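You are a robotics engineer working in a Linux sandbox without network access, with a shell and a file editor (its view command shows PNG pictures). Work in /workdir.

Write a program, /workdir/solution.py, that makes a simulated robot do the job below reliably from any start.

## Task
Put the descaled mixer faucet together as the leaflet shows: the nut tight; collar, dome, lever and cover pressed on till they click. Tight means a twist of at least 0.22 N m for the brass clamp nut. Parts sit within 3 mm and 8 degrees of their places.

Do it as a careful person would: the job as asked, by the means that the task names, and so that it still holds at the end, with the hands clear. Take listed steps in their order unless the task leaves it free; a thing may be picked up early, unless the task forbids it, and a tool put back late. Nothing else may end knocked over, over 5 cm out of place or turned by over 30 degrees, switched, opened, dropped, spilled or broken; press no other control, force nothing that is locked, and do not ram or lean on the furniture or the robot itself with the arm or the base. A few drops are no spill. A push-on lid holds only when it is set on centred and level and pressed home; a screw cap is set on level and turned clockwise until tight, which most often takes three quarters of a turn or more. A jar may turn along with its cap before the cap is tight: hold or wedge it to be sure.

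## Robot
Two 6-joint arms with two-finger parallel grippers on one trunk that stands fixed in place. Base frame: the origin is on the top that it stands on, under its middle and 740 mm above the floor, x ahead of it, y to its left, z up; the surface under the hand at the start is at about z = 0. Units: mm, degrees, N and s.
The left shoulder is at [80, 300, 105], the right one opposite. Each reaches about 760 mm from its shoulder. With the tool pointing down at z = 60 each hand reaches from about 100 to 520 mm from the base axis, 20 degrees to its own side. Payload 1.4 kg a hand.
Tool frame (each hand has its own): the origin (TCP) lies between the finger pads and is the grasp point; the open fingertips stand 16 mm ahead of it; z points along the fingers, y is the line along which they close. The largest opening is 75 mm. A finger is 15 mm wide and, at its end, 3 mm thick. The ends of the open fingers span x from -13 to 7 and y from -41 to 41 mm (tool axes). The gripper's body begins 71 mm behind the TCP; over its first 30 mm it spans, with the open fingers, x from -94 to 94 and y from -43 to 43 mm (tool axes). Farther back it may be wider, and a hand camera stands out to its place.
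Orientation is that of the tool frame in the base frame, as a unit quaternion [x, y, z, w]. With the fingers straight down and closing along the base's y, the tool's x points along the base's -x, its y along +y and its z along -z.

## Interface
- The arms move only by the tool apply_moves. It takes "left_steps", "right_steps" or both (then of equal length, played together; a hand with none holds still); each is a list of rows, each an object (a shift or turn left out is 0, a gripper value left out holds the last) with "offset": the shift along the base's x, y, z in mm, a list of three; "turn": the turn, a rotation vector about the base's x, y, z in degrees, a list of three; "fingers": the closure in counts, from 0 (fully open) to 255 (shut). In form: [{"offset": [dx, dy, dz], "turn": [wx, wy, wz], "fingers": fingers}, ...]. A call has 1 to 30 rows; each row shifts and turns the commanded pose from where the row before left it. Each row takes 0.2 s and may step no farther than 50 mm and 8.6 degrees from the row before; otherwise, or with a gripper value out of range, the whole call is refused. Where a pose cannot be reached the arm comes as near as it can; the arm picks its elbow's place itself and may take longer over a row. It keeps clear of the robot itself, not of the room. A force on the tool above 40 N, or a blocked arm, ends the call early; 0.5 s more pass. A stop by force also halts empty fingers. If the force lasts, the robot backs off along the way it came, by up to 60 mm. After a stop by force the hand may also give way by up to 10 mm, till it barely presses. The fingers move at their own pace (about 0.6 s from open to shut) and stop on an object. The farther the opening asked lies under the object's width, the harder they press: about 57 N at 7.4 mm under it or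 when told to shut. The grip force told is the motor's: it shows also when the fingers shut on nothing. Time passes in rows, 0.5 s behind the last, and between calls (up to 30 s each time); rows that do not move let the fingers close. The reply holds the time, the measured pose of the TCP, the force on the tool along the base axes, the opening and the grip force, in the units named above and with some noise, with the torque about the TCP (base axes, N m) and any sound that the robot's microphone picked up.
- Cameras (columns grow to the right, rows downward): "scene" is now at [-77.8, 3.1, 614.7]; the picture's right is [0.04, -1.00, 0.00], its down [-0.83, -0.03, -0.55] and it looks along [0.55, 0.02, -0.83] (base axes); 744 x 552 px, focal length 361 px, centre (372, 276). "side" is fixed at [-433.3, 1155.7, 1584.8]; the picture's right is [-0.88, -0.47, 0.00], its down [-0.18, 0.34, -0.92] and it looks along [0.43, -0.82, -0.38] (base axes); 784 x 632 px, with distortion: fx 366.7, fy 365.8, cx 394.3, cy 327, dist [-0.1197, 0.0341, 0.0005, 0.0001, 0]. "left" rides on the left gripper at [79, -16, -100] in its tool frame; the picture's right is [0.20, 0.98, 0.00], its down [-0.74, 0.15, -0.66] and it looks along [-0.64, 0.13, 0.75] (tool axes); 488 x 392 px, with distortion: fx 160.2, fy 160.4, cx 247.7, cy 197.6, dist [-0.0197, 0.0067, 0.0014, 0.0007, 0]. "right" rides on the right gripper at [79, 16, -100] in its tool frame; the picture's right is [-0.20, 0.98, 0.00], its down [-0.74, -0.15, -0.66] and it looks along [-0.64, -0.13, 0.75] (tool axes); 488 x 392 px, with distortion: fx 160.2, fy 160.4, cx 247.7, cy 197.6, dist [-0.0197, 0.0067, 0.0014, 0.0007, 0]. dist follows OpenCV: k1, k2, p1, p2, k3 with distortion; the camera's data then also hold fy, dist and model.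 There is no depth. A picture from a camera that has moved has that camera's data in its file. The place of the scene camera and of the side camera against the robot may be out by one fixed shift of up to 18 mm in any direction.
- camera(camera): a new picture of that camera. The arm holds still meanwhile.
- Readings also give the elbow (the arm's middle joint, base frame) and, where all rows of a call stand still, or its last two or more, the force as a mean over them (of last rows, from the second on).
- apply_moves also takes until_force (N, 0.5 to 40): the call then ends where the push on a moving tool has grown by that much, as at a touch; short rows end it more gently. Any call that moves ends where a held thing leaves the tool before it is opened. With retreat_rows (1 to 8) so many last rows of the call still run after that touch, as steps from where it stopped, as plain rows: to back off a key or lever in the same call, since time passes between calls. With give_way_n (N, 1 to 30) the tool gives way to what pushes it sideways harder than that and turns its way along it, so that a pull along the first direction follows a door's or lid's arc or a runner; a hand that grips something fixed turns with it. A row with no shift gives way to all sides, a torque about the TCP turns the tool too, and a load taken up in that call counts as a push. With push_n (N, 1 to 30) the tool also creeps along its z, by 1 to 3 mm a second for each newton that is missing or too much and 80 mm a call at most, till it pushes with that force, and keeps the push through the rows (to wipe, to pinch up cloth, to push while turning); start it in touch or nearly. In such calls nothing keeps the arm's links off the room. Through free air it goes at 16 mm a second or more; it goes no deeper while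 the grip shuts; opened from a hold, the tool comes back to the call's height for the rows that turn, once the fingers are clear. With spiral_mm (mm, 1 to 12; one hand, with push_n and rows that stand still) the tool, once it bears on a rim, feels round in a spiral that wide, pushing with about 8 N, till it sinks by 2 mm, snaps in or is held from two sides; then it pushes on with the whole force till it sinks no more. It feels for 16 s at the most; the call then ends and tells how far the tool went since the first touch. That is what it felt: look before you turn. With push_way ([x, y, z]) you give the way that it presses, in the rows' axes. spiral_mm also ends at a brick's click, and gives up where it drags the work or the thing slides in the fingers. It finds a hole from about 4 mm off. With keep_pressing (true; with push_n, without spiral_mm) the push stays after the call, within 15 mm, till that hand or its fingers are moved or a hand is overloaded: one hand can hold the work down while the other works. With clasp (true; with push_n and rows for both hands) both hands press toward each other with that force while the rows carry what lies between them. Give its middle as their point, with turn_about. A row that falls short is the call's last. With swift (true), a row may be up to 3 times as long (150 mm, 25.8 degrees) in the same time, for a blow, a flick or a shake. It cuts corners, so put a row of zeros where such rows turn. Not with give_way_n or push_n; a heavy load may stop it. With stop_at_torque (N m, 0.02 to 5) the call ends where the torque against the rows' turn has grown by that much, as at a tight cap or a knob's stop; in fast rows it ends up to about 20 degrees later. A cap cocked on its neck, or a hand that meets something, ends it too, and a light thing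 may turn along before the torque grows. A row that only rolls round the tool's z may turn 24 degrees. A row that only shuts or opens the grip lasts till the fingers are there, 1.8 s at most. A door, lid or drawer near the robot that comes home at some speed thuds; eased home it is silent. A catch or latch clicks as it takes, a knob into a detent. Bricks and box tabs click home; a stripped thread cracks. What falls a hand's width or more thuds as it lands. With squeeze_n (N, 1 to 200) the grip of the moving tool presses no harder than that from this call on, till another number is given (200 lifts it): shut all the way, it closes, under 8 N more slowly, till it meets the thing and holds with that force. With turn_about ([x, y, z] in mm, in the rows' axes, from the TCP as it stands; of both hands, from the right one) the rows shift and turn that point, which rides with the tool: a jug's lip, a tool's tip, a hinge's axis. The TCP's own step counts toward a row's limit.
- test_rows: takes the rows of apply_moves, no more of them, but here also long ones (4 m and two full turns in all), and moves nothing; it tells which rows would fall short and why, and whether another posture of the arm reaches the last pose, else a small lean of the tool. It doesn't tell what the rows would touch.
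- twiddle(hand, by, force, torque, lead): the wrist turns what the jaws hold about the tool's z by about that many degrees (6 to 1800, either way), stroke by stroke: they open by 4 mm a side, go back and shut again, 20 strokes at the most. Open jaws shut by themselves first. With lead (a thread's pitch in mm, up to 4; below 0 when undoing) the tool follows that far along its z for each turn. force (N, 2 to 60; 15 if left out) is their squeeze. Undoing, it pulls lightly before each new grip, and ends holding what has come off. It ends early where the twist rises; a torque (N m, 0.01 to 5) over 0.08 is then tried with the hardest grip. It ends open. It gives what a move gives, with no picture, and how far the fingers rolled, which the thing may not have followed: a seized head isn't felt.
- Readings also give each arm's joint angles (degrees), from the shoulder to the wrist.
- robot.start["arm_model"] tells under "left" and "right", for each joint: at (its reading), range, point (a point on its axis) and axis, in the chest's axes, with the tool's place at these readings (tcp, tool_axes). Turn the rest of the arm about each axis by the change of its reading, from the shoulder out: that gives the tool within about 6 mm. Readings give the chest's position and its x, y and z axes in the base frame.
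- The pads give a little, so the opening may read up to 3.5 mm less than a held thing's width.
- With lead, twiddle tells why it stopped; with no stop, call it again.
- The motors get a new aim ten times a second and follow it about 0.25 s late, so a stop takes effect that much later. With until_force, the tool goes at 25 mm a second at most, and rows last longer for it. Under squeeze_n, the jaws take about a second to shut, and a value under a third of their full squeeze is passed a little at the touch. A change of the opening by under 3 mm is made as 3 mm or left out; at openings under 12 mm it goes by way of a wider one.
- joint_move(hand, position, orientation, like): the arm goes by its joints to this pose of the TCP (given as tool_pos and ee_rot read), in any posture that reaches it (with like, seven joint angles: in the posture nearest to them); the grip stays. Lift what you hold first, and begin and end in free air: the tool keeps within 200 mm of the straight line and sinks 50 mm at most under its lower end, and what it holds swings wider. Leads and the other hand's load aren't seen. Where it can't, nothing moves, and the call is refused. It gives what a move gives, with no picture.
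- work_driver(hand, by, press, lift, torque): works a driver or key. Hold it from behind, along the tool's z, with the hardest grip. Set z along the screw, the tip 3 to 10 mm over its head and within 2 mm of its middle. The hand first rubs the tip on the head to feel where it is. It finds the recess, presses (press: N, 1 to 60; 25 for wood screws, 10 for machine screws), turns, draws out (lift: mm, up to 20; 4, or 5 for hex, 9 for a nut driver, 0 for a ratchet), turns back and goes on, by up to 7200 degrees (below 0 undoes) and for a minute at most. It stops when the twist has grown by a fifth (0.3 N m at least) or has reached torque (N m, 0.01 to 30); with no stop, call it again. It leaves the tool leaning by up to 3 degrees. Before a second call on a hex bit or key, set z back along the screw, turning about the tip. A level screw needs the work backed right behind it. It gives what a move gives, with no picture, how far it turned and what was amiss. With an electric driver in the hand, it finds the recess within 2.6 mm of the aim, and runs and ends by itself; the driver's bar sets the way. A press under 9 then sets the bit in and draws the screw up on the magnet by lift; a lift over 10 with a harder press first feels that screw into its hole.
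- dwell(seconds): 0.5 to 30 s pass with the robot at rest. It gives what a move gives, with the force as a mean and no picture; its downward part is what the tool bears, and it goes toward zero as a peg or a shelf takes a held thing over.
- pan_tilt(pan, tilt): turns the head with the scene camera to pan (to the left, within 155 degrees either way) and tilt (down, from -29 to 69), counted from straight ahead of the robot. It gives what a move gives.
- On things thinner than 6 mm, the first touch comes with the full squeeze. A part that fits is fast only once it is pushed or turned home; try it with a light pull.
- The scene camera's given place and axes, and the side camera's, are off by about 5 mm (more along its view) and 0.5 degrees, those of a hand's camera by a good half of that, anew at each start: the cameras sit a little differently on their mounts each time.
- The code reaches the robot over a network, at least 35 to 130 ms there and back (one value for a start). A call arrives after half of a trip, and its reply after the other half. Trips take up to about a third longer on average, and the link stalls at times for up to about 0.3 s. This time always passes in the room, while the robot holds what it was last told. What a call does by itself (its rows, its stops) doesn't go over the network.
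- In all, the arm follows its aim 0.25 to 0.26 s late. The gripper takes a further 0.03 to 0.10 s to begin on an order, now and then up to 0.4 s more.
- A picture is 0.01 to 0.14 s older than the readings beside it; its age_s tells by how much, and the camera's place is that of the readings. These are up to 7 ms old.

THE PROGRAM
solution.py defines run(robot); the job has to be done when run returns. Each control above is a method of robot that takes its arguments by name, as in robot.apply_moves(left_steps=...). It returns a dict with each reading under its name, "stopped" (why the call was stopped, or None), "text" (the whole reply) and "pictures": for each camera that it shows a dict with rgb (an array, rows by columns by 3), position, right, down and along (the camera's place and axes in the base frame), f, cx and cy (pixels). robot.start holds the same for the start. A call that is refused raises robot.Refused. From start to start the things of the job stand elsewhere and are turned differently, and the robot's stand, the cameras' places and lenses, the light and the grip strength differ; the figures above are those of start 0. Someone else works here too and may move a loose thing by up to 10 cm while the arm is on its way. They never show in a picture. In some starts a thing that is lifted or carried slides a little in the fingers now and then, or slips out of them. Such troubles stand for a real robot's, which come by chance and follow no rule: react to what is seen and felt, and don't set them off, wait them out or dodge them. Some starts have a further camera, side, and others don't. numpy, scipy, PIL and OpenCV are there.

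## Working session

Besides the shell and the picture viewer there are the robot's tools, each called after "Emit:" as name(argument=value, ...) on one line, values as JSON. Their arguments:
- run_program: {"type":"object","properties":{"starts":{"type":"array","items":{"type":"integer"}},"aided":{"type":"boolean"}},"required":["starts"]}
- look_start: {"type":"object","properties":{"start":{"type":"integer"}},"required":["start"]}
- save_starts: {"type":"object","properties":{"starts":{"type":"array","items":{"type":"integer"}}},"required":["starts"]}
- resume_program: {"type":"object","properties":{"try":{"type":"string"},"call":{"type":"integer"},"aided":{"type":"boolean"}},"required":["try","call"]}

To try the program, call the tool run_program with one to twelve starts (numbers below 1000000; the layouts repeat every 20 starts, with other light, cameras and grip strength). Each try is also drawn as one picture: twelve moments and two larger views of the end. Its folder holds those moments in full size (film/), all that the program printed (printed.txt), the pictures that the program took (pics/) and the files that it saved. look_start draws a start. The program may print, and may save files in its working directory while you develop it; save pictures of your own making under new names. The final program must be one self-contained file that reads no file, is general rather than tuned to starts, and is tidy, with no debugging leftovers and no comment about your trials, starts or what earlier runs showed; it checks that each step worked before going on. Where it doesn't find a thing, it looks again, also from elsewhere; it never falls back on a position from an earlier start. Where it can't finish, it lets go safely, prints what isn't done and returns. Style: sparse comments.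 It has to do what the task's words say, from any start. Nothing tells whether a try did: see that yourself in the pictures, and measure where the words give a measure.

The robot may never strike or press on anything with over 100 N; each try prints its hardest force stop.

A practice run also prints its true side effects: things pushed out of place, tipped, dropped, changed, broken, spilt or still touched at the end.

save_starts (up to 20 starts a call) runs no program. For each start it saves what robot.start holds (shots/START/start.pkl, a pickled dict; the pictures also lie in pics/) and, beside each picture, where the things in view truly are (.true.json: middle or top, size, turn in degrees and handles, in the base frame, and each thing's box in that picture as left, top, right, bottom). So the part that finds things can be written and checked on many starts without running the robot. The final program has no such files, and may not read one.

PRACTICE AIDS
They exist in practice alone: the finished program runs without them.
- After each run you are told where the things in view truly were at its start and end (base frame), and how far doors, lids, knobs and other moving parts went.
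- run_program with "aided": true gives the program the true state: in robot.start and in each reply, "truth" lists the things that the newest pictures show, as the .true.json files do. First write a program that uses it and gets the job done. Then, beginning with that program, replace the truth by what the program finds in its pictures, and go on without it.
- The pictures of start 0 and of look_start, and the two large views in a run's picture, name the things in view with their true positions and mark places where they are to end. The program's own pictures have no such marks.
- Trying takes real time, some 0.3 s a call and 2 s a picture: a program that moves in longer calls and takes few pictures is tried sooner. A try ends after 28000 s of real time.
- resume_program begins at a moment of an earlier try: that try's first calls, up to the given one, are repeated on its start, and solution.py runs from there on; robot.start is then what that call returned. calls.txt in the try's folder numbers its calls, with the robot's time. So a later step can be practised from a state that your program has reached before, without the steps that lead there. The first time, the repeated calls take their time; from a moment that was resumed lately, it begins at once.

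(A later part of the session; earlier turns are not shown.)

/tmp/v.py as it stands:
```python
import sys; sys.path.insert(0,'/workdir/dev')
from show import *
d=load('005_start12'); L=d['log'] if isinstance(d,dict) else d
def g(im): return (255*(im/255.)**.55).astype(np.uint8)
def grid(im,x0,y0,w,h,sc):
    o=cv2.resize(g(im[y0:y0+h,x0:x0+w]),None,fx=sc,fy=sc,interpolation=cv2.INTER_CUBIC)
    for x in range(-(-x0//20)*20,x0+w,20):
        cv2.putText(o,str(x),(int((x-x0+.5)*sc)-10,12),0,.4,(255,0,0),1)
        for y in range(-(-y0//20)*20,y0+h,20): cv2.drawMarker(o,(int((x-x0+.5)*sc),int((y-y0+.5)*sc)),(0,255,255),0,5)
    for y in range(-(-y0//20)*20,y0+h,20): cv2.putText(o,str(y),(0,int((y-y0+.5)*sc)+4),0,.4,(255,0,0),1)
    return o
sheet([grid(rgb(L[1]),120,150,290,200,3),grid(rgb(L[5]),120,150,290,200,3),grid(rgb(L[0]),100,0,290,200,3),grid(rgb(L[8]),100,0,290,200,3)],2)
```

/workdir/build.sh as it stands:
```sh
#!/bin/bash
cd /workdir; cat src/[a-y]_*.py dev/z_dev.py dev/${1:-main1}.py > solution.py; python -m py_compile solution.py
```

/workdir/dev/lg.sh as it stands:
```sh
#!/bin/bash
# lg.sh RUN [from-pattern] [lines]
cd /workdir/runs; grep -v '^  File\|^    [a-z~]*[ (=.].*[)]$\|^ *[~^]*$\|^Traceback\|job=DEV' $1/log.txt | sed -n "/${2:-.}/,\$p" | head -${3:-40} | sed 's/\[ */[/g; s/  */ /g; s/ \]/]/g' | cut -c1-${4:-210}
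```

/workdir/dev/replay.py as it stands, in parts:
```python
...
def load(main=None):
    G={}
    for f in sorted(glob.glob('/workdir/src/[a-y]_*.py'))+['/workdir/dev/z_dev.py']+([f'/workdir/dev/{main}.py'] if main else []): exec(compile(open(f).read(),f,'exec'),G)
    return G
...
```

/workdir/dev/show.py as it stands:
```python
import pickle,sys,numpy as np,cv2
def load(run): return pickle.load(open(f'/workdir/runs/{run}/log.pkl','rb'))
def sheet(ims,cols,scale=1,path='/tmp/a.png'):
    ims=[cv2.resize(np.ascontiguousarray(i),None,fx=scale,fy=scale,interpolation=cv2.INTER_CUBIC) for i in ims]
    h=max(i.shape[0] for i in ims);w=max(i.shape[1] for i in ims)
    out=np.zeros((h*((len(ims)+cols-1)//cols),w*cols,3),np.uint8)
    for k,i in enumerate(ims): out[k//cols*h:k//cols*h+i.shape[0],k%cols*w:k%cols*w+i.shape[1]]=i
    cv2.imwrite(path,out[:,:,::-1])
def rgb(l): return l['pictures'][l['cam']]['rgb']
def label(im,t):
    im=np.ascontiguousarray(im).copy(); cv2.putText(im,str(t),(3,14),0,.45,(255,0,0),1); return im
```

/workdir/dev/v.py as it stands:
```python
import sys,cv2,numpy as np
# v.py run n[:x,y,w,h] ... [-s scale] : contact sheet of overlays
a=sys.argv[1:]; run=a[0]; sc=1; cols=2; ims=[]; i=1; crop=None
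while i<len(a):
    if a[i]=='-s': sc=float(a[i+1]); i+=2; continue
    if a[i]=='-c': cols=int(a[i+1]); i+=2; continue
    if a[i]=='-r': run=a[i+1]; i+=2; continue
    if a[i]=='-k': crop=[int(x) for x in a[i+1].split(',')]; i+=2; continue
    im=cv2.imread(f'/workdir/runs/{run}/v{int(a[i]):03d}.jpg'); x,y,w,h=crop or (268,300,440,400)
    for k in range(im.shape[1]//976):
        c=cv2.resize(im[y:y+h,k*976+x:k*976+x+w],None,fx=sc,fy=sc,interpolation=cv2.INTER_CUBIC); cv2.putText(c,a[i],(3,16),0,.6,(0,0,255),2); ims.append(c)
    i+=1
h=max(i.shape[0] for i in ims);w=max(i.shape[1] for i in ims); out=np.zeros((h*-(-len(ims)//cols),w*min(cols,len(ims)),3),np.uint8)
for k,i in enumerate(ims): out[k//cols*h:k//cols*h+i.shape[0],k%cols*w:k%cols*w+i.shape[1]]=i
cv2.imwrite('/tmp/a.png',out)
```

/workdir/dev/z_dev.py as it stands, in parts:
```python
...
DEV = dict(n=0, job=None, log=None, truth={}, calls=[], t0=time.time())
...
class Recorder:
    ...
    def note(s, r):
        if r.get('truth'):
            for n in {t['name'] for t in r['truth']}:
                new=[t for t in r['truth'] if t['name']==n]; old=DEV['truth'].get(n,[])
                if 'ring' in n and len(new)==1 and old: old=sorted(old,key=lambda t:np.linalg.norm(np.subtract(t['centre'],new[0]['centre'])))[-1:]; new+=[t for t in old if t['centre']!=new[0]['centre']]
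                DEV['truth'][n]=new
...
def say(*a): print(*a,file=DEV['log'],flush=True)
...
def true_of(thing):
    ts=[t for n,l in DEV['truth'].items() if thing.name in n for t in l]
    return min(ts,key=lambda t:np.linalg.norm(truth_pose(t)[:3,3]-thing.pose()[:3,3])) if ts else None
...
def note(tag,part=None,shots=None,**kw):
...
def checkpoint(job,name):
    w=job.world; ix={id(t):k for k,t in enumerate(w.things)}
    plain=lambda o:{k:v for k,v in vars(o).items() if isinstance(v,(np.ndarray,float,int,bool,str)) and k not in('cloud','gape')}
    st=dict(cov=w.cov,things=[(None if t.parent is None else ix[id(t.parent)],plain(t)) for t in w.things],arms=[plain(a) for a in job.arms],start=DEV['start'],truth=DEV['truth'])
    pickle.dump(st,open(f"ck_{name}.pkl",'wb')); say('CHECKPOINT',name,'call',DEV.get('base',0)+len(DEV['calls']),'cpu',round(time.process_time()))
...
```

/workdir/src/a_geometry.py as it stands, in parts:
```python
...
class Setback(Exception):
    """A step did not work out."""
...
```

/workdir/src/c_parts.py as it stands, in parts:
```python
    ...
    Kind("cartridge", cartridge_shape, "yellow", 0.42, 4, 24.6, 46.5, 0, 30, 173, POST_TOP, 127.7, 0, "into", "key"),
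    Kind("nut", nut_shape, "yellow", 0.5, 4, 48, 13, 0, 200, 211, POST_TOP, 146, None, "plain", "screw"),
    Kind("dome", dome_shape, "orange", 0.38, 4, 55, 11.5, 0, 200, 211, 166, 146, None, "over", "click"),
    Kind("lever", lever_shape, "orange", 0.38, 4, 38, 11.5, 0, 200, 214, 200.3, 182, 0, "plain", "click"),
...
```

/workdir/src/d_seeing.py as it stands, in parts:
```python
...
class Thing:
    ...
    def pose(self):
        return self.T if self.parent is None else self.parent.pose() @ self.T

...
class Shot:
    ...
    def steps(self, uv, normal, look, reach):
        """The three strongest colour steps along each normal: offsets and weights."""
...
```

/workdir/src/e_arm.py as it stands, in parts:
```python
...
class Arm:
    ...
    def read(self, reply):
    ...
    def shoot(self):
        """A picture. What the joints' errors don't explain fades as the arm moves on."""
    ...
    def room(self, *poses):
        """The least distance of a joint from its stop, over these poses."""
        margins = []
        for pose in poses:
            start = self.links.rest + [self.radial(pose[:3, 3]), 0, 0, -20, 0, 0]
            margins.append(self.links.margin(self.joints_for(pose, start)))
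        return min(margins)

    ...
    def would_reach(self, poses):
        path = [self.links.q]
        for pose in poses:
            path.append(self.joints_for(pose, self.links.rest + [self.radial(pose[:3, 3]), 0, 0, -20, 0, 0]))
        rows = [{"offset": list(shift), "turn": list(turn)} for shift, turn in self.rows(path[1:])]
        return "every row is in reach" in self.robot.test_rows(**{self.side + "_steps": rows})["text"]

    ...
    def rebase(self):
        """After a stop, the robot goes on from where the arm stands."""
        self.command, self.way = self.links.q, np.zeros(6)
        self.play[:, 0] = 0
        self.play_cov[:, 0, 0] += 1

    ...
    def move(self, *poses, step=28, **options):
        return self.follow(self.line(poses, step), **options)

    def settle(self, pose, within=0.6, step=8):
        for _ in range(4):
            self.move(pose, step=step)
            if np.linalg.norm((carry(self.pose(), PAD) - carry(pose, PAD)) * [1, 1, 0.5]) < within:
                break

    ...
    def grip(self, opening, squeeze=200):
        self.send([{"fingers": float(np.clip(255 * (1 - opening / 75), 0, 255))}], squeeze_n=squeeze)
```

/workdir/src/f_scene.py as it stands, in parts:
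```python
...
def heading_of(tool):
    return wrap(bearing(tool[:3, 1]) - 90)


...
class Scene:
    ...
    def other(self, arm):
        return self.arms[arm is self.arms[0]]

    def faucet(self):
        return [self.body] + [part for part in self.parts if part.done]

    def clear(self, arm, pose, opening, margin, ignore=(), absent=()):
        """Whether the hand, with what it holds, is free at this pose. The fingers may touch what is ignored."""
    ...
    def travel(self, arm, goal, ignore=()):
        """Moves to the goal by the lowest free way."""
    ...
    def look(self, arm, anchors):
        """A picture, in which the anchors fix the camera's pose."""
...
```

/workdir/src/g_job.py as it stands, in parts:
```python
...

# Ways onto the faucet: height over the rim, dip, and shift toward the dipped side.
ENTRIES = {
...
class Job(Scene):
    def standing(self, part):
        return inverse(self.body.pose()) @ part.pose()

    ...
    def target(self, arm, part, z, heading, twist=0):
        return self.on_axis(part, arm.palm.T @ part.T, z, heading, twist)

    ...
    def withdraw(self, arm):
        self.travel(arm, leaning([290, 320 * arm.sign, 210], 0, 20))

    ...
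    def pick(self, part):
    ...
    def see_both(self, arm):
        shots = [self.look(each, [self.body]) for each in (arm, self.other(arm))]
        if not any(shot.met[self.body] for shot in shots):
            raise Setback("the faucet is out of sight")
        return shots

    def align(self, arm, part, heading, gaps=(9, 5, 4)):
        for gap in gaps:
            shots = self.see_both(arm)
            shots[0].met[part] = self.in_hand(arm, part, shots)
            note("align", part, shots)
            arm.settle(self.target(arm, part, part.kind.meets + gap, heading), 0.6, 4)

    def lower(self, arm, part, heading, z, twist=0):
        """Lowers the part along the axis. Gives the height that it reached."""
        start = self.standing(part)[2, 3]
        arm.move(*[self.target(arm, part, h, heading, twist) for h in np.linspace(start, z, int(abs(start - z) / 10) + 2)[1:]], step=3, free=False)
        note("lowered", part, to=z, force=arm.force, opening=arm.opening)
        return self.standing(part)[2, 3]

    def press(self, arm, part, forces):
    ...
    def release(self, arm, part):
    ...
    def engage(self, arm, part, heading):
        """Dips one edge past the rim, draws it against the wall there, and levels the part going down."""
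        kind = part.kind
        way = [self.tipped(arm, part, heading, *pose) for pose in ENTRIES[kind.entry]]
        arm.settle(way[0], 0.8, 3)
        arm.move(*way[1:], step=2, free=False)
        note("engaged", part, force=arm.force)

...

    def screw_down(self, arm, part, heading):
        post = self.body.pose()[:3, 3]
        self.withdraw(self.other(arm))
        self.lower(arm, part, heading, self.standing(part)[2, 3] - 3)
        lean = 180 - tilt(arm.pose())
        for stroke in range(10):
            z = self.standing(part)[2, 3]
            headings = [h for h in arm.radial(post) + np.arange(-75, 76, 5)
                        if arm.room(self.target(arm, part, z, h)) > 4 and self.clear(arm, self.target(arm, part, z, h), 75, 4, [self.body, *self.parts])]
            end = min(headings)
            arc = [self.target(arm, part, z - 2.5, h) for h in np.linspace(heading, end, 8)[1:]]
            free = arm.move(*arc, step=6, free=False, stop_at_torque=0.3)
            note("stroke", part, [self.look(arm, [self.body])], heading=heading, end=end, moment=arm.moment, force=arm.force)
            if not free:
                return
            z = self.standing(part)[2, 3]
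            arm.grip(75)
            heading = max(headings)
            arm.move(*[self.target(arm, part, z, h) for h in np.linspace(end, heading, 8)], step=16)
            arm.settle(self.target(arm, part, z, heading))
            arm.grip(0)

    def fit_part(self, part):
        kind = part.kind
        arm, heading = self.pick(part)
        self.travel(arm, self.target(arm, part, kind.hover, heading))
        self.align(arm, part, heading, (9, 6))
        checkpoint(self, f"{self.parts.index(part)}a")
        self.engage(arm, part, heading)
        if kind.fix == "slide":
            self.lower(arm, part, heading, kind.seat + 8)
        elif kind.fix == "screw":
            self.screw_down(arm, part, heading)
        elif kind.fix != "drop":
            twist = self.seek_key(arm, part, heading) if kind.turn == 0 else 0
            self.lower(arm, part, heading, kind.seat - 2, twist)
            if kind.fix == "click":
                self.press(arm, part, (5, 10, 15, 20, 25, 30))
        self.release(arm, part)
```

```bash
cd /workdir; dev/lg.sh 019_start0 . 70 330 | sed 's/palm.*TRUE/TRUE/; s/ nut on//' | grep -v 'approach\|^left_\|^right_\|^chest'
```

```text
[160] lowered cart on [-0.6 -0.4 127.7] t0.6 y3.1 to=127 force=[-4.7 -8.1 -7.5] opening=23.8
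[165] released cart on [-0.1 -0.2 127.2] t0.4 y2.3 TRUE [0 -1 127] t0 y1 | body.65 cart.53 | body.72 #1
[168] plan nut at [254.5 -344.7 5.7] t0.0 y180.0 arm=right heading=-22.9 lean=26.0 post=48.3
[185] gripped nut at [255.1 -345.6 4.] t0.1 y179.9 opening=47.9
[187] lifted nut at [255.1 -344.4 61.4] t0.3 y-179.9 TRUE [267 -342 61] t1 y178 | nut.86 #4 opening=47.9
[191] align [-4.3 -1.4 209.6] t0.7 y97.0 TRUE [-4 -2 209] t1 y94 | body.59 cart.57 nut.87 | body.71 cart.52 #5
[197] align [-0.1 0.1 190.5] t0.2 y97.3 TRUE [0 1 190] t0 y94 | body.60 cart.51 nut.76 | body.72 cart.58 #6
[203] align [1.2 -0.9 169.] t0.2 y97.3 TRUE [1 0 168] t0 y94 | body.61 cart.46 nut.66 | body.72 cart.64 #7
CHECKPOINT 7a call 207 cpu 9
[208] lowered [-0.4 0.4 159.7] t0.1 y97.1 to=160 force=[6.7 8.2 4.9] opening=47.9
[209] lowered [-1.1 0.2 158.4] t0.4 y97.2 to=156 force=[5. 5.7 3.2] opening=47.9
[210] lowered [-0.3 -0.1 155.] t0.4 y97.2 to=153 force=[1.5 -0.7 2.4] opening=47.9
[211] lowered [-0. -0.1 153.3] t0.2 y96.8 to=150 force=[3.6 2.8 9.8] opening=47.9
[213] on [-0.3 -0.1 153.6] t0.1 y96.9 TRUE [0 0 153] t0 y94 | body.66 | body.73 cart.40 #8
{'name': 'brass clamp nut', 'centre': [335.0, 11.0, 167.0], 'size': [48.0, 48.0, 28.0], 'yaw': -21.0, 'tilt': 0, 'foot_top_z': [153.0, 181.0]}
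[216] lowered [-0.6 0.2 153.4] t0.1 y97.0 to=150.6 force=[0.9 1.1 5.8] opening=47.9
[219] stroke [-0.5 -0. 153.9] t0.6 y33.5 TRUE [0 0 153] t0 y31 | body.74 #9 heading=48.3 end=-16.6 moment=[-0.3 0.1 0.1] force=[-5. -8.9 -7.2]
[230] stroke [-1.1 -0.1 152.8] t0.3 y33.4 TRUE [0 0 152] t0 y-99 | body.72 #10 heading=113.4 end=-16.6 moment=[-0.3 0.3 0.2] force=[-5.2 -10. 0.4]
 apply_moves stopped: stopped in row 4 (right hand): the torque grew by the amount asked; the commanded pose is now the measured one | stopped in row 4 (right hand): the torque grew by the amount asked; the commanded pose is now the measured one
[237] stroke [0.4 -0.6 153.2] t0.5 y158.2 TRUE [0 0 152] t0 y-103 | body.65 #11 heading=113.4 end=-16.6 moment=[-0.2 0.4 -0.1] force=[-7.2 -4.3 0.4]
{'name': 'brass clamp nut', 'centre': [335.0, 11.0, 166.0], 'size': [48.0, 48.0, 28.0], 'yaw': 142.0, 'tilt': 0, 'foot_top_z': [152.0, 181.0]}
time: 367.7
right joints allow a turn about the tool's z of: [190.0, -50.0]
head pan, tilt: [2.2, 56.6]
stopped in row 4 (right hand): the torque grew by the amount asked; the commanded pose is now the measured one
CHECKPOINT 7b call 237 cpu 10
[242] released [0.3 -0.1 149.2] t0.1 y159.3 TRUE [0 0 152] t0 y-103 | body.67 nut.44 | body.76 #12
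CHECKPOINT 7 call 242 cpu 11
wall 684 cpu 11
```

```bash
cd /workdir; cat > dev/main2.py <<'E'
RESUME=('019_start0/ck_7b.pkl',237)
def main(job):
    p=job.parts[7]; arm=job.arms[0]; h=heading_of(arm.pose())
    for k in range(1,13):
        arm.move(job.target(arm,p,151,h-1.5*k),step=4,free=False)
        s=arm.shoot(); t=true_of(p)
        say(k,'cmd',round(h-1.5*k,1),'at',round(heading_of(arm.pose()),1),'M',arm.moment.round(2).tolist(),'F',arm.force,'lag',arm.command-arm.links.q,'true',t['yaw'],t['foot_top_z'],DEV['truth']['faucet body'][0]['yaw'])
        if arm.moment[2]>1.6: break
    for k in range(1,4):
        hh=heading_of(arm.pose()); arm.rebase(); arm.move(job.target(arm,p,151,hh+0.1),step=4,free=False); say('relax',arm.moment.round(2).tolist(),round(heading_of(arm.pose()),1))
E
./build.sh main2; cat runs/019_start0/calls.txt | tail -8 | cut -c1-200
```

```text
235 366.3 s apply_moves
236 367.7 s apply_moves
237 367.8 s camera
238 368.9 s apply_moves
239 370.2 s apply_moves
240 371.1 s apply_moves
241 371.1 s camera
242 371.3 s camera
```

Emit:
resume_program(try="019_start0", call=237, aided=true)

```text
start 0: the program ran to its end; ended at 394 s after 28 calls; force stops 0; side effects: mixer nut is still touched; picture: runs/020_start0/film.png
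truly, at the start (base frame, mm): faucet body middle [335.0, 11.0, 80.0], turned -115.0 degrees; white glide ring middle [446.0, -201.0, 15.0], turned -92.0 degrees; black seal ring middle [440.0, -341.0, 15.0], turned -92.0 degrees; swivel spout middle [370.0, 345.0, 39.0], turned -90.0 degrees; black seal ring middle [361.0, -197.0, 15.0], turned -92.0 degrees; white glide ring middle [355.0, -337.0, 15.0], turned -92.0 degrees; blue mixer cartridge middle [266.0, -269.0, 41.0], turned -2.0 degrees; chrome collar middle [274.0, -193.0, 10.0], turned -92.0 degrees; brass clamp nut middle [267.0, -343.0, 18.0], turned -92.0 degrees; chrome dome middle [451.0, 210.0, 21.0], turned -90.0 degrees; mixer lever middle [308.0, 255.0, 20.0], turned -90.0 degrees; grey screw cover middle [278.0, 192.0, 10.0], turned -90.0 degrees; orange tray middle [363.0, 280.0, 17.0], turned -90.0 degrees; yellow tray middle [358.0, -267.0, 6.0], turned -92.0 degrees; faucet leaflet middle [623.0, 303.0, 133.0], turned -92.0 degrees
truly, at the end (base frame, mm): faucet body middle [335.0, 11.0, 80.0], turned -115.0 degrees; white glide ring middle [446.0, -201.0, 15.0], turned -92.0 degrees; black seal ring middle [441.0, -341.0, 15.0], turned -92.0 degrees; swivel spout middle [370.0, 345.0, 39.0], turned -90.0 degrees; black seal ring middle [361.0, -197.0, 15.0], turned -92.0 degrees; white glide ring middle [356.0, -337.0, 15.0], turned -92.0 degrees; blue mixer cartridge middle [334.0, 12.0, 164.0], turned -115.0 degrees; chrome collar middle [275.0, -194.0, 10.0], turned -92.0 degrees; brass clamp nut middle [335.0, 11.0, 166.0], turned 126.0 degrees; chrome dome middle [451.0, 210.0, 21.0], turned -90.0 degrees; mixer lever middle [308.0, 255.0, 20.0], turned -90.0 degrees; grey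 screw cover middle [278.0, 192.0, 10.0], turned -90.0 degrees; orange tray middle [363.0, 280.0, 17.0], turned -90.0 degrees; yellow tray middle [359.0, -267.0, 6.0], turned -92.0 degrees; faucet leaflet middle [623.0, 303.0, 133.0], turned -92.0 degrees
```

```bash
cd /workdir; dev/lg.sh 020_start0 . 70 330
```

```text
1 cmd 107.8 at 109.1 M [-0.34, 0.36, 0.05] F [8.1 7.3 6.] lag [-0.4 -1.9 2.4 -2.4 -0. 2.3] true 142.0 [152.0, 181.0] -115.0
2 cmd 106.3 at 108.2 M [-0.12, 0.2, 0.1] F [9.3 6.8 8.2] lag [0.1 -2. 2.7 -2.6 0.8 2.6] true 140.0 [152.0, 180.0] -115.0
3 cmd 104.8 at 106.7 M [-0.11, 0.13, 0.13] F [8.2 8.3 7.5] lag [-0.3 -2. 2.6 -2.7 1. 3.] true 139.0 [152.0, 180.0] -115.0
4 cmd 103.3 at 105.5 M [-0.12, 0.28, 0.14] F [8.9 6.8 7.7] lag [0.2 -2. 2.5 -2.5 1.2 3.] true 138.0 [152.0, 180.0] -115.0
5 cmd 101.8 at 103.5 M [-0.13, 0.35, 0.13] F [7.7 4. 6.] lag [0.2 -1.7 2. -2. 1.2 2.5] true 136.0 [152.0, 180.0] -115.0
6 cmd 100.3 at 102.6 M [0.06, -0.03, 0.14] F [8.6 5.1 6.8] lag [0.1 -2. 2.5 -2.6 1.4 3.2] true 135.0 [152.0, 180.0] -115.0
7 cmd 98.8 at 101.1 M [-0.05, -0.05, 0.13] F [7.9 6.6 7.3] lag [0.1 -2.1 2.6 -2.6 1.5 3.3] true 133.0 [152.0, 180.0] -115.0
8 cmd 97.3 at 99.6 M [0.06, -0.06, 0.17] F [9. 6. 7.] lag [0.3 -2.2 2.9 -2.8 1.3 3.2] true 132.0 [152.0, 180.0] -115.0
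9 cmd 95.8 at 98.1 M [-0.06, 0.03, 0.16] F [9.1 5.1 7.] lag [0.2 -2.1 2.6 -2.6 1.5 3.2] true 130.0 [152.0, 180.0] -115.0
10 cmd 94.3 at 96.3 M [-0.08, 0.17, 0.15] F [6.9 3.2 5.6] lag [0.4 -1.9 2.2 -2.2 1.4 2.9] true 129.0 [152.0, 180.0] -115.0
11 cmd 92.8 at 95.4 M [0.01, -0.02, 0.18] F [8.5 5.8 5.] lag [0.3 -2.2 2.9 -2.8 1.5 3.5] true 128.0 [152.0, 180.0] -115.0
12 cmd 91.3 at 93.6 M [0.01, 0.01, 0.12] F [6.9 4.8 5.5] lag [0.4 -2. 2.6 -2.5 1.6 3.1] true 126.0 [152.0, 180.0] -115.0
relax [-0.2, 0.45, 0.11] 93.5
relax [0.05, 0.4, 0.0] 93.5
relax [0.24, 0.04, -0.1] 94.1
wall 326 cpu 1
```

```bash
cd /workdir; cat > dev/main2.py <<'E'
RESUME=('019_start0/ck_7b.pkl',237)
def main(job):
    p=job.parts[7]; arm=job.arms[0]; h=heading_of(arm.pose()); out=[]
    for stroke in range(4):
        while h>-14:
            h-=2 if arm.moment[2]>0.3 else 6
            arm.move(job.target(arm,p,151,h),step=6,free=False)
            if arm.moment[2]>0.3:
                arm.shoot(); t=true_of(p); say(out); out=[]; say('cmd',round(h,1),'at',round(heading_of(arm.pose()),1),'M',arm.moment.round(2).tolist(),'true',t['yaw'],t['foot_top_z'],DEV['truth']['faucet body'][0]['yaw'])
            else: out.append(round(float(arm.moment[2]),2))
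            if arm.moment[2]>1.6: return
        arm.shoot(); say(out,true_of(p)['yaw']); out=[]
        arm.grip(75)
        arm.move(*[job.target(arm,p,152,x) for x in np.linspace(h,110,8)],step=16); h=110
        arm.settle(job.target(arm,p,152,h)); arm.grip(0)
E
./build.sh main2
```

```text
(no output)
```

Emit:
resume_program(try="019_start0", call=237, aided=true)

```text
start 0: the program ran to its end; ended at 573 s after 113 calls; force stops 0; side effects: mixer nut is still touched; picture: runs/021_start0/film.png
truly, at the start (base frame, mm): faucet body middle [335.0, 11.0, 80.0], turned -115.0 degrees; white glide ring middle [446.0, -201.0, 15.0], turned -92.0 degrees; black seal ring middle [440.0, -341.0, 15.0], turned -92.0 degrees; swivel spout middle [370.0, 345.0, 39.0], turned -90.0 degrees; black seal ring middle [361.0, -197.0, 15.0], turned -92.0 degrees; white glide ring middle [355.0, -337.0, 15.0], turned -92.0 degrees; blue mixer cartridge middle [266.0, -269.0, 41.0], turned -2.0 degrees; chrome collar middle [274.0, -193.0, 10.0], turned -92.0 degrees; brass clamp nut middle [267.0, -343.0, 18.0], turned -92.0 degrees; chrome dome middle [451.0, 210.0, 21.0], turned -90.0 degrees; mixer lever middle [308.0, 255.0, 20.0], turned -90.0 degrees; grey screw cover middle [278.0, 192.0, 10.0], turned -90.0 degrees; orange tray middle [363.0, 280.0, 17.0], turned -90.0 degrees; yellow tray middle [358.0, -267.0, 6.0], turned -92.0 degrees; faucet leaflet middle [623.0, 303.0, 133.0], turned -92.0 degrees
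truly, at the end (base frame, mm): faucet body middle [335.0, 11.0, 80.0], turned -115.0 degrees; white glide ring middle [446.0, -201.0, 15.0], turned -92.0 degrees; black seal ring middle [441.0, -341.0, 15.0], turned -92.0 degrees; swivel spout middle [370.0, 345.0, 39.0], turned -90.0 degrees; black seal ring middle [361.0, -197.0, 15.0], turned -92.0 degrees; white glide ring middle [356.0, -337.0, 15.0], turned -92.0 degrees; blue mixer cartridge middle [334.0, 12.0, 164.0], turned -115.0 degrees; chrome collar middle [275.0, -194.0, 10.0], turned -92.0 degrees; brass clamp nut middle [335.0, 11.0, 164.0], turned 4.0 degrees; chrome dome middle [451.0, 210.0, 21.0], turned -90.0 degrees; mixer lever middle [308.0, 255.0, 20.0], turned -90.0 degrees; grey screw cover middle [278.0, 192.0, 10.0], turned -90.0 degrees; orange tray middle [363.0, 280.0, 17.0], turned -90.0 degrees; yellow tray middle [359.0, -267.0, 6.0], turned -92.0 degrees; faucet leaflet middle [623.0, 303.0, 133.0], turned -92.0 degrees
```

```bash
cd /workdir; dev/lg.sh 021_start0 . 70 330 | grep -v '^\[\]'
```

```text
[0.1, 0.14, 0.15, 0.17, 0.19, 0.12, 0.17, 0.15, 0.16, 0.15, 0.16, 0.14, 0.12, 0.16, 0.17, 0.15, 0.15, 0.15, 0.16, 0.11, 0.11] 18.0
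[0.09, 0.16, 0.16, 0.15, 0.13, 0.15, 0.14, 0.15, 0.15, 0.17, 0.2, 0.18, 0.15, 0.15, 0.14, 0.14, 0.11, 0.14, 0.16, 0.14, 0.15] -106.0
[0.17, 0.15, 0.19, 0.16, 0.16, 0.14, 0.14, 0.17, 0.16, 0.16, 0.18, 0.16, 0.14, 0.15, 0.13, 0.15, 0.15, 0.15, 0.13, 0.14, 0.13] 128.0
[0.13, 0.18, 0.1, 0.15, 0.18, 0.18, 0.15, 0.16, 0.13, 0.17, 0.19, 0.15, 0.18, 0.14, 0.14, 0.16, 0.14, 0.17, 0.14, 0.15, 0.12] 4.0
wall 491 cpu 2
```

```bash
cd /workdir; python - <<'E'
p='src/g_job.py'; s=open(p).read()
a=s.index('    def screw_down'); b=s.index('    def fit_part')
s=s[:a]+'''    def screw_down(self, arm, part):
        """Turns the nut clockwise in strokes about the post until it is tight."""
        self.withdraw(self.other(arm))
        z, post = self.standing(part)[2, 3], self.body.pose()[:3, 3]
        span = [heading_of(arm.pose())]
        for way in (-5, 5):
            for heading in span[0] + way * np.arange(1, 30):
                pose = self.target(arm, part, z - 4, heading)
                if arm.room(pose) < 4 or not self.clear(arm, pose, 75, 4, [part, *self.faucet()]) or not arm.would_reach([pose]):
                    break
                span.append(heading)
        first, last = max(span), min(span)
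        for _ in range(int(3000 / (first - last + 1))):
            if self.stroke(arm, part, z - 1.5, last):
                return
            z -= PITCH * (first - last) / 360
            arm.grip(75)
            arm.move(*[self.target(arm, part, z, heading) for heading in np.linspace(last, first, 9)[1:]], step=16)
            arm.settle(self.target(arm, part, z, first), 1.5)
            arm.grip(0)
            note("regrip", part, [self.look(arm, [self.body])], z=z, span=[first, last], opening=arm.opening)
        raise Setback("the nut does not get tight")

    def stroke(self, arm, part, z, last):
        """One stroke. Where the twist rises, small steps tell whether the nut is tight."""
        heading = heading_of(arm.pose())
        while heading > last + 4:
            arc = [self.target(arm, part, z, h) for h in np.linspace(heading, last, 9)[1:]]
            if arm.move(*arc, step=7, free=False, stop_at_torque=0.45) and arm.moment[2] < 0.3:
                return False
            heading = heading_of(arm.pose())
            for heading in heading - 1.5 * np.arange(1, 9):
                arm.move(self.target(arm, part, z, heading), free=False)
                note("feel", heading=heading, at=heading_of(arm.pose()), m=arm.moment[2] / 10)
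                if arm.moment[2] > TIGHT:
                    return True
        return False

'''+s[b:]
s=s.replace("self.screw_down(arm, part, heading)","self.lower(arm, part, heading, 150)\n            self.screw_down(arm, part)")
s=s.replace("# Ways onto","PITCH = 1.5\n# The reading of a tight nut's twist in N m, the joints' friction included.\nTIGHT = 0.6\n# Ways onto")
open(p,'w').write(s)
E
cat > dev/main2.py <<'E'
RESUME=('019_start0/ck_7b.pkl',237)
def main(job):
    p=job.parts[7]; arm=job.arms[0]; job.screw_down(arm,p); checkpoint(job,'7c')
    h=heading_of(arm.pose()); z=job.standing(p)[2,3]
    for k in range(16):
        arm.move(job.target(arm,p,z-1,h-4-2*k),free=False); arm.shoot(); t=true_of(p)
        say('cmd',round(h-4-2*k,1),'at',round(heading_of(arm.pose()),1),'M',arm.moment.round(2).tolist(),'true',t['yaw'],t['foot_top_z'],DEV['truth']['faucet body'][0]['yaw'])
        if arm.moment[2]>1.8: break
E
./build.sh main2
```

```text
(no output)
```

Emit:
resume_program(try="019_start0", call=237, aided=true)

```text
start 0: the program ran to its end; ended at 551 s after 113 calls; force stops 1, the hardest at 40 N; side effects: mixer nut is still touched; picture: runs/022_start0/film.png
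truly, at the start (base frame, mm): faucet body middle [335.0, 11.0, 80.0], turned -115.0 degrees; white glide ring middle [446.0, -201.0, 15.0], turned -92.0 degrees; black seal ring middle [440.0, -341.0, 15.0], turned -92.0 degrees; swivel spout middle [370.0, 345.0, 39.0], turned -90.0 degrees; black seal ring middle [361.0, -197.0, 15.0], turned -92.0 degrees; white glide ring middle [355.0, -337.0, 15.0], turned -92.0 degrees; blue mixer cartridge middle [266.0, -269.0, 41.0], turned -2.0 degrees; chrome collar middle [274.0, -193.0, 10.0], turned -92.0 degrees; brass clamp nut middle [267.0, -343.0, 18.0], turned -92.0 degrees; chrome dome middle [451.0, 210.0, 21.0], turned -90.0 degrees; mixer lever middle [308.0, 255.0, 20.0], turned -90.0 degrees; grey screw cover middle [278.0, 192.0, 10.0], turned -90.0 degrees; orange tray middle [363.0, 280.0, 17.0], turned -90.0 degrees; yellow tray middle [358.0, -267.0, 6.0], turned -92.0 degrees; faucet leaflet middle [623.0, 303.0, 133.0], turned -92.0 degrees
truly, at the end (base frame, mm): faucet body middle [384.0, 79.0, 80.0], turned -131.0 degrees; white glide ring middle [446.0, -201.0, 15.0], turned -92.0 degrees; black seal ring middle [441.0, -341.0, 15.0], turned -92.0 degrees; swivel spout middle [375.0, 378.0, 39.0], turned -84.0 degrees; black seal ring middle [361.0, -197.0, 15.0], turned -92.0 degrees; white glide ring middle [356.0, -337.0, 15.0], turned -92.0 degrees; blue mixer cartridge middle [383.0, 80.0, 163.0], turned -131.0 degrees; chrome collar middle [275.0, -194.0, 10.0], turned -92.0 degrees; brass clamp nut middle [384.0, 79.0, 163.0], turned -58.0 degrees; chrome dome middle [470.0, 253.0, 21.0], turned -84.0 degrees; mixer lever middle [323.0, 283.0, 20.0], turned -84.0 degrees; grey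 screw cover middle [300.0, 218.0, 10.0], turned -84.0 degrees; orange tray middle [375.0, 314.0, 17.0], turned -84.0 degrees; faucet leaflet middle [623.0, 303.0, 133.0], turned -92.0 degrees; yellow tray middle [359.0, -267.0, 6.0], turned -92.0 degrees
```

```bash
cd /workdir; dev/lg.sh 022_start0 . 90 150 | sed 's/palm.*TRUE/TRUE/; s/ nut on//; s/apply_moves stopped: stopped in//; s/(right hand): the torque.*/torque/'
```

```text
[274] regrip [1.1 -0.9 154.9] t0.5 y163.0 TRUE [0 0 152] t0 y134 | body.68 #1 z=152.8 span=[114.3 -15.7] opening=47.9
[282] regrip [0.8 -0.7 152.8] t0.1 y163.4 TRUE [0 0 151] t0 y6 | body.66 #2 z=152.3 span=[114.3 -15.7] opening=47.9
[289] regrip [0.6 -0.7 152.3] t0.2 y163.7 TRUE [0 0 151] t0 y-123 | body.63 #3 z=151.7 span=[114.3 -15.7] opening=47.9
[297] regrip [-0.1 -0. 151.5] t0.3 y162.7 TRUE [0 0 150] t0 y107 | body.66 #4 z=151.2 span=[114.3 -15.7] opening=47.9
[304] regrip [0.3 -0.6 150.9] t0.2 y163.8 TRUE [0 0 150] t0 y-21 | body.64 #5 z=150.6 span=[114.3 -15.7] opening=47.9
[311] regrip [0.5 -0.7 151.5] t0.3 y163.6 TRUE [0 0 149] t0 y-149 | body.67 #6 z=150.1 span=[114.3 -15.7] opening=47.7
[314] feel heading=-15.0 at=-13.6 m=0.02
[315] feel heading=-16.5 at=-14.1 m=0.05
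[316] feel heading=-18.0 at=-15.8 m=0.06
[317] feel heading=-19.5 at=-16.7 m=0.05
[318] feel heading=-21.0 at=-18.3 m=0.08
CHECKPOINT 7c call 318 cpu 3
cmd -22.3 at -19.9 M [0.58, -0.18, 0.85] true -39.0 [149.0, 177.0] -115.0
cmd -24.3 at -21.2 M [0.5, -0.24, 0.88] true -40.0 [149.0, 177.0] -115.0
cmd -26.3 at -22.4 M [-0.4, 0.4, 0.72] true -41.0 [149.0, 177.0] -116.0
cmd -28.3 at -24.0 M [0.25, 0.05, 0.93] true -42.0 [149.0, 177.0] -117.0
cmd -30.3 at -25.3 M [0.39, -0.19, 0.47] true -44.0 [149.0, 177.0] -117.0
cmd -32.3 at -26.6 M [1.0, -0.68, 0.23] true -45.0 [149.0, 177.0] -118.0
cmd -34.3 at -27.9 M [0.94, -0.64, 0.29] true -46.0 [149.0, 177.0] -120.0
cmd -36.3 at -28.9 M [0.83, -0.59, 0.34] true -47.0 [149.0, 177.0] -121.0
cmd -38.3 at -30.2 M [0.74, -0.7, 0.35] true -49.0 [149.0, 177.0] -122.0
cmd -40.3 at -32.2 M [0.64, -0.65, 0.39] true -50.0 [149.0, 177.0] -124.0
cmd -42.3 at -33.9 M [1.02, -0.89, 0.34] true -52.0 [149.0, 177.0] -125.0
cmd -44.3 at -34.9 M [1.07, -0.93, 0.37] true -53.0 [149.0, 177.0] -126.0
  row 5 (right hand): the force on the tool passed its limit at 40 N (the readings are from after the stop); the comman
cmd -46.3 at -36.5 M [-0.47, 0.55, -0.5] true -54.0 [149.0, 177.0] -128.0
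 apply_moves stopped: None | stops so far: 1, the hardest at 40 N
cmd -48.3 at -37.8 M [1.1, -0.83, 0.42] true -55.0 [149.0, 177.0] -128.0
 apply_moves stopped: None | stops so far: 1, the hardest at 40 N
cmd -50.3 at -40.4 M [0.95, -0.89, 0.45] true -57.0 [149.0, 177.0] -130.0
 apply_moves stopped: None | stops so far: 1, the hardest at 40 N
cmd -52.3 at -42.7 M [0.85, -0.94, 0.55] true -58.0 [149.0, 177.0] -131.0
wall 483 cpu 3
```

```bash
cd /workdir
sed -i 's/211, POST_TOP, 146, None, "plain"/211, POST_TOP, 149, None, "plain"/; s/211, 166, 146,/211, 168.4, 148,/' src/c_parts.py
cat > dev/main2.py <<'E'
RESUME=('022_start0/ck_7c.pkl',318)
def down(job,arm,p,heading,lo):
    z=job.standing(p)[2,3]
    while z>lo:
        z-=3
        if job.lower(arm,p,heading,z)>z+5: break
    note('on',p,job.see_both(arm))
    snap=job.press(arm,p,(5,10,15,20,25,30)); note('pressed',p,job.see_both(arm),snap=str(snap))
    p.kind=p.kind._replace(seat=job.standing(p)[2,3]); job.release(arm,p)
def main(job):
    p=job.parts[7]; arm=job.arms[0]; arm.rebase(); arm.move(arm.pose(),free=False); job.release(arm,p)
    for k in (8,9,10):
        p=job.parts[k]; arm,heading=job.pick(p); job.travel(arm,job.target(arm,p,p.kind.hover,heading)); job.align(arm,p,heading,(12,6)); checkpoint(job,f'{k}a')
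        job.engage(arm,p,heading); down(job,arm,p,heading,p.kind.seat-12); checkpoint(job,k)
E
./build.sh main2
```

```text
(no output)
```

Emit:
resume_program(try="022_start0", call=318, aided=true)

```text
start 0: the program ran to its end; ended at 680 s after 119 calls; force stops 0; side effects: none; picture: runs/023_start0/film.png
truly, at the start (base frame, mm): faucet body middle [335.0, 11.0, 80.0], turned -115.0 degrees; white glide ring middle [446.0, -201.0, 15.0], turned -92.0 degrees; black seal ring middle [440.0, -341.0, 15.0], turned -92.0 degrees; swivel spout middle [370.0, 345.0, 39.0], turned -90.0 degrees; black seal ring middle [361.0, -197.0, 15.0], turned -92.0 degrees; white glide ring middle [355.0, -337.0, 15.0], turned -92.0 degrees; blue mixer cartridge middle [266.0, -269.0, 41.0], turned -2.0 degrees; chrome collar middle [274.0, -193.0, 10.0], turned -92.0 degrees; brass clamp nut middle [267.0, -343.0, 18.0], turned -92.0 degrees; chrome dome middle [451.0, 210.0, 21.0], turned -90.0 degrees; mixer lever middle [308.0, 255.0, 20.0], turned -90.0 degrees; grey screw cover middle [278.0, 192.0, 10.0], turned -90.0 degrees; orange tray middle [363.0, 280.0, 17.0], turned -90.0 degrees; yellow tray middle [358.0, -267.0, 6.0], turned -92.0 degrees; faucet leaflet middle [623.0, 303.0, 133.0], turned -92.0 degrees
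truly, at the end (base frame, mm): faucet body middle [335.0, 11.0, 80.0], turned -115.0 degrees; white glide ring middle [446.0, -201.0, 15.0], turned -92.0 degrees; black seal ring middle [441.0, -341.0, 15.0], turned -92.0 degrees; swivel spout middle [370.0, 345.0, 39.0], turned -90.0 degrees; black seal ring middle [361.0, -197.0, 15.0], turned -92.0 degrees; white glide ring middle [356.0, -337.0, 15.0], turned -92.0 degrees; blue mixer cartridge middle [334.0, 12.0, 163.0], turned -115.0 degrees; chrome collar middle [275.0, -194.0, 10.0], turned -92.0 degrees; brass clamp nut middle [335.0, 11.0, 163.0], turned -38.0 degrees; chrome dome middle [335.0, 11.0, 165.0], turned -124.0 degrees; mixer lever middle [195.0, 7.0, 16.0], turned 83.0 degrees; grey screw cover middle [240.0, 216.0, 13.0], turned 163.0 degrees; orange tray middle [363.0, 280.0, 17.0], turned -90.0 degrees; yellow tray middle [359.0, -267.0, 6.0], turned -92.0 degrees; faucet leaflet middle [623.0, 303.0, 133.0], turned -92.0 degrees
^^^^^^^^
  File "solution.py", line 1067, in take
    raise Setback(f"the grip missed the {part.name}")
<run_path>.Setback: the grip missed the cover
```

```bash
cd /workdir; dev/lg.sh 023_start0 . 90 190 | sed 's/palm.*TRUE/TRUE/; s/ on \[/ [/; s/apply_moves stopped: //; s/force=.*\]//; s/opening=.*//'
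```

```text
[325] released nut [0.1 -0.1 149.2] t0.1 y27.8 TRUE [0 0 149] t0 y77 | body.67 cart.57 nut.71 | body.73 #1
[326] plan dome at [450.9 204.5 4.3] t0.0 y-180.0 arm=left heading=-13.7 lean=26.0 post=-47.2
[332] approach dome at [450.8 203.7 5.2] t0.1 y180.0 TRUE [451 210 4] t0 y-180 | oran.73 dome.49 #2
[335] approach dome at [450.9 203.7 4.4] t0.1 y180.0 TRUE [451 210 4] t0 y-180 | oran.76 dome.46 #3
[339] gripped dome at [450.9 203.7 4.4] t0.1 y180.0 
[341] lifted dome at [452.9 202.8 60.9] t1.8 y-180.0 TRUE [453 208 59] t1 y-180 | dome.72 #4 
[345] align dome [0.7 2.1 212.7] t1.1 y-7.3 TRUE [0 2 211] t2 y-8 | body.65 nut.74 dome.59 | body.76 nut.53 #5
[351] align dome [-0.7 1. 179.3] t0.4 y-7.3 TRUE [-1 2 178] t1 y-9 | body.63 nut.55 dome.70 | body.78 nut.71 #6
CHECKPOINT 8a call 352 cpu 6
[356] engaged dome [0.6 -0.8 156.9] t0.3 y-7.3 
[357] lowered dome [0.9 -0.5 154.6] t0.3 y-7.3 to=153.9  
[358] lowered dome [0.7 -0.6 152.4] t0.3 y-7.3 to=150.9  
[359] lowered dome [1.1 -0.3 150.3] t0.3 y-7.2 to=147.9  
[360] lowered dome [1. -0.4 150.3] t0.3 y-7.2 to=144.9  
[362] on dome [0.1 -0.2 150.4] t0.3 y-7.4 TRUE [0 0 149] t2 y-9 | body.70 nut.36 | body.76 nut.39 #7
[363] pressed dome [2.1 -0.3 148.2] t0.4 y-7.6 n=5  limit=25.0
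[364] pressed dome [2.9 -1. 146.9] t0.7 y-7.5 n=10  limit=23.0
 None | heard: snap
[365] pressed dome [5. -1.3 145.] t1.2 y-7.7 n=15  limit=20.5
[368] pressed dome [0.9 -0. 148.6] t0.3 y-7.6 TRUE [1 0 148] t2 y-9 | body.70 nut.38 | body.77 #8 snap=True
[373] released dome [-0.1 -0. 148.6] t0.1 y-7.4 TRUE [0 0 148] t0 y-9 | body.66 nut.66 dome.67 | body.77 nut.44 #9
CHECKPOINT 8 call 373 cpu 8
[374] plan leve at [345.5 250.2 1.2] t0.0 y178.1 arm=left heading=-19.9 lean=26.0 post=-44.3
[380] approach leve at [346. 250.9 1.3] t0.2 y178.6 TRUE [341 255 4] t0 y-180 | oran.72 leve.64 #10
[383] approach leve at [347.7 251.1 1.1] t0.5 y179.1 TRUE [341 255 4] t0 y-180 | oran.61 leve.60 #11
[388] gripped leve at [347.7 251.1 1.1] t0.5 y179.1 
[390] lifted leve at [351.7 250.2 67.2] t1.5 y-180.0 TRUE [343 256 69] t0 y-179 | leve.58 #12 
[394] align leve [2. -4.5 211.1] t0.6 y-0.0 TRUE [7 -6 212] t2 y-0 | body.61 dome.60 leve.54 | body.71 dome.54 #13
[400] align leve [2.5 -0.5 207.7] t1.1 y0.0 TRUE [7 -1 208] t2 y-0 | body.61 dome.57 leve.55 | body.75 dome.57 #14
CHECKPOINT 9a call 401 cpu 13
[406] engaged leve [0.8 0.8 198.6] t0.3 y-0.2 
[407] lowered leve [0.3 0.8 197.5] t0.2 y-0.1 to=195.6  
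[408] lowered leve [0.5 0.1 198.2] t0.6 y-0.1 to=192.6  
[410] on leve [-0.3 0.7 198.1] t0.7 y-0.2 TRUE [5 0 200] t0 y-0 | body.63 dome.60 | body.72 dome.59 #15
[411] pressed leve [1.2 0.3 196.4] t0.4 y-0.1 n=5  limit=9.5
[412] pressed leve [1.9 0.3 195.6] t0.2 y-0.3 n=10  limit=7.4
[413] pressed leve [3.3 0. 194.7] t0.7 y-0.3 n=15  limit=5.1
[414] pressed leve [3.5 -0.3 191.7] t1.3 y-0.3 n=20  limit=2.7
[415] pressed leve [3.7 -0.8 187.6] t2.5 y-0.2 n=25  limit=0.88
[416] pressed leve [4. -0.6 186.6] t3.0 y-0.3 n=30  limit=0.3
[419] pressed leve [0. 1. 197.3] t0.7 y-0.3 TRUE [5 0 199] t1 y-1 | body.55 dome.54 | body.73 dome.59 #16 snap=False
 None | heard: thud
[424] released leve [0. 0. 197.3] t0.0 y-0.2 TRUE [157 73 0] t0 y-162 | body.66 dome.63 leve.00 | body.72 dome.61 #17
CHECKPOINT 9 call 424 cpu 16
[425] plan cove at [278.4 188.6 4.1] t0.0 y-180.0 arm=left heading=-27.0 lean=30.0 post=-47.2
[428] approach cove at [280.7 188.9 4.1] t0.0 y-180.0 TRUE [278 192 4] t0 y-180 | oran.59 cove.92 #18
[431] approach cove at [283.3 188.8 3.6] t0.0 y-180.0 TRUE [278 192 4] t0 y-180 | oran.72 cove.89 #19
[437] gripped cove at [283.3 188.8 3.6] t0.0 y-180.0 
<run_path>.Setback: the grip missed the cover
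wall 714 cpu 18
```

```bash
cd /workdir/dev; python - <<'E'
import pickle
st=pickle.load(open('/workdir/runs/023_start0/ck_8.pkl','rb'))
for n in ('mixer lever','grey screw cover','chrome dome','blue mixer cartridge'): print(st['truth'][n])
E
python v.py 023_start0 -s 1.7 -k 330,340,320,240 14 15 19
```

```text
[{'name': 'mixer lever', 'centre': [308.0, 255.0, 20.0], 'size': [38.0, 104.0, 32.0], 'yaw': -90.0, 'tilt': 0, 'foot_top_z': [4.0, 36.0]}]
[{'name': 'grey screw cover', 'centre': [278.0, 192.0, 10.0], 'size': [22.0, 22.0, 11.0], 'yaw': -90.0, 'tilt': 0, 'foot_top_z': [4.0, 15.0]}]
[{'name': 'chrome dome', 'centre': [335.0, 11.0, 165.0], 'size': [55.0, 55.0, 34.0], 'yaw': -124.0, 'tilt': 0, 'foot_top_z': [148.0, 182.0]}]
[{'name': 'blue mixer cartridge', 'centre': [334.0, 12.0, 163.0], 'size': [35.0, 38.0, 73.0], 'yaw': -115.0, 'tilt': 0, 'foot_top_z': [127.0, 200.0]}]
```

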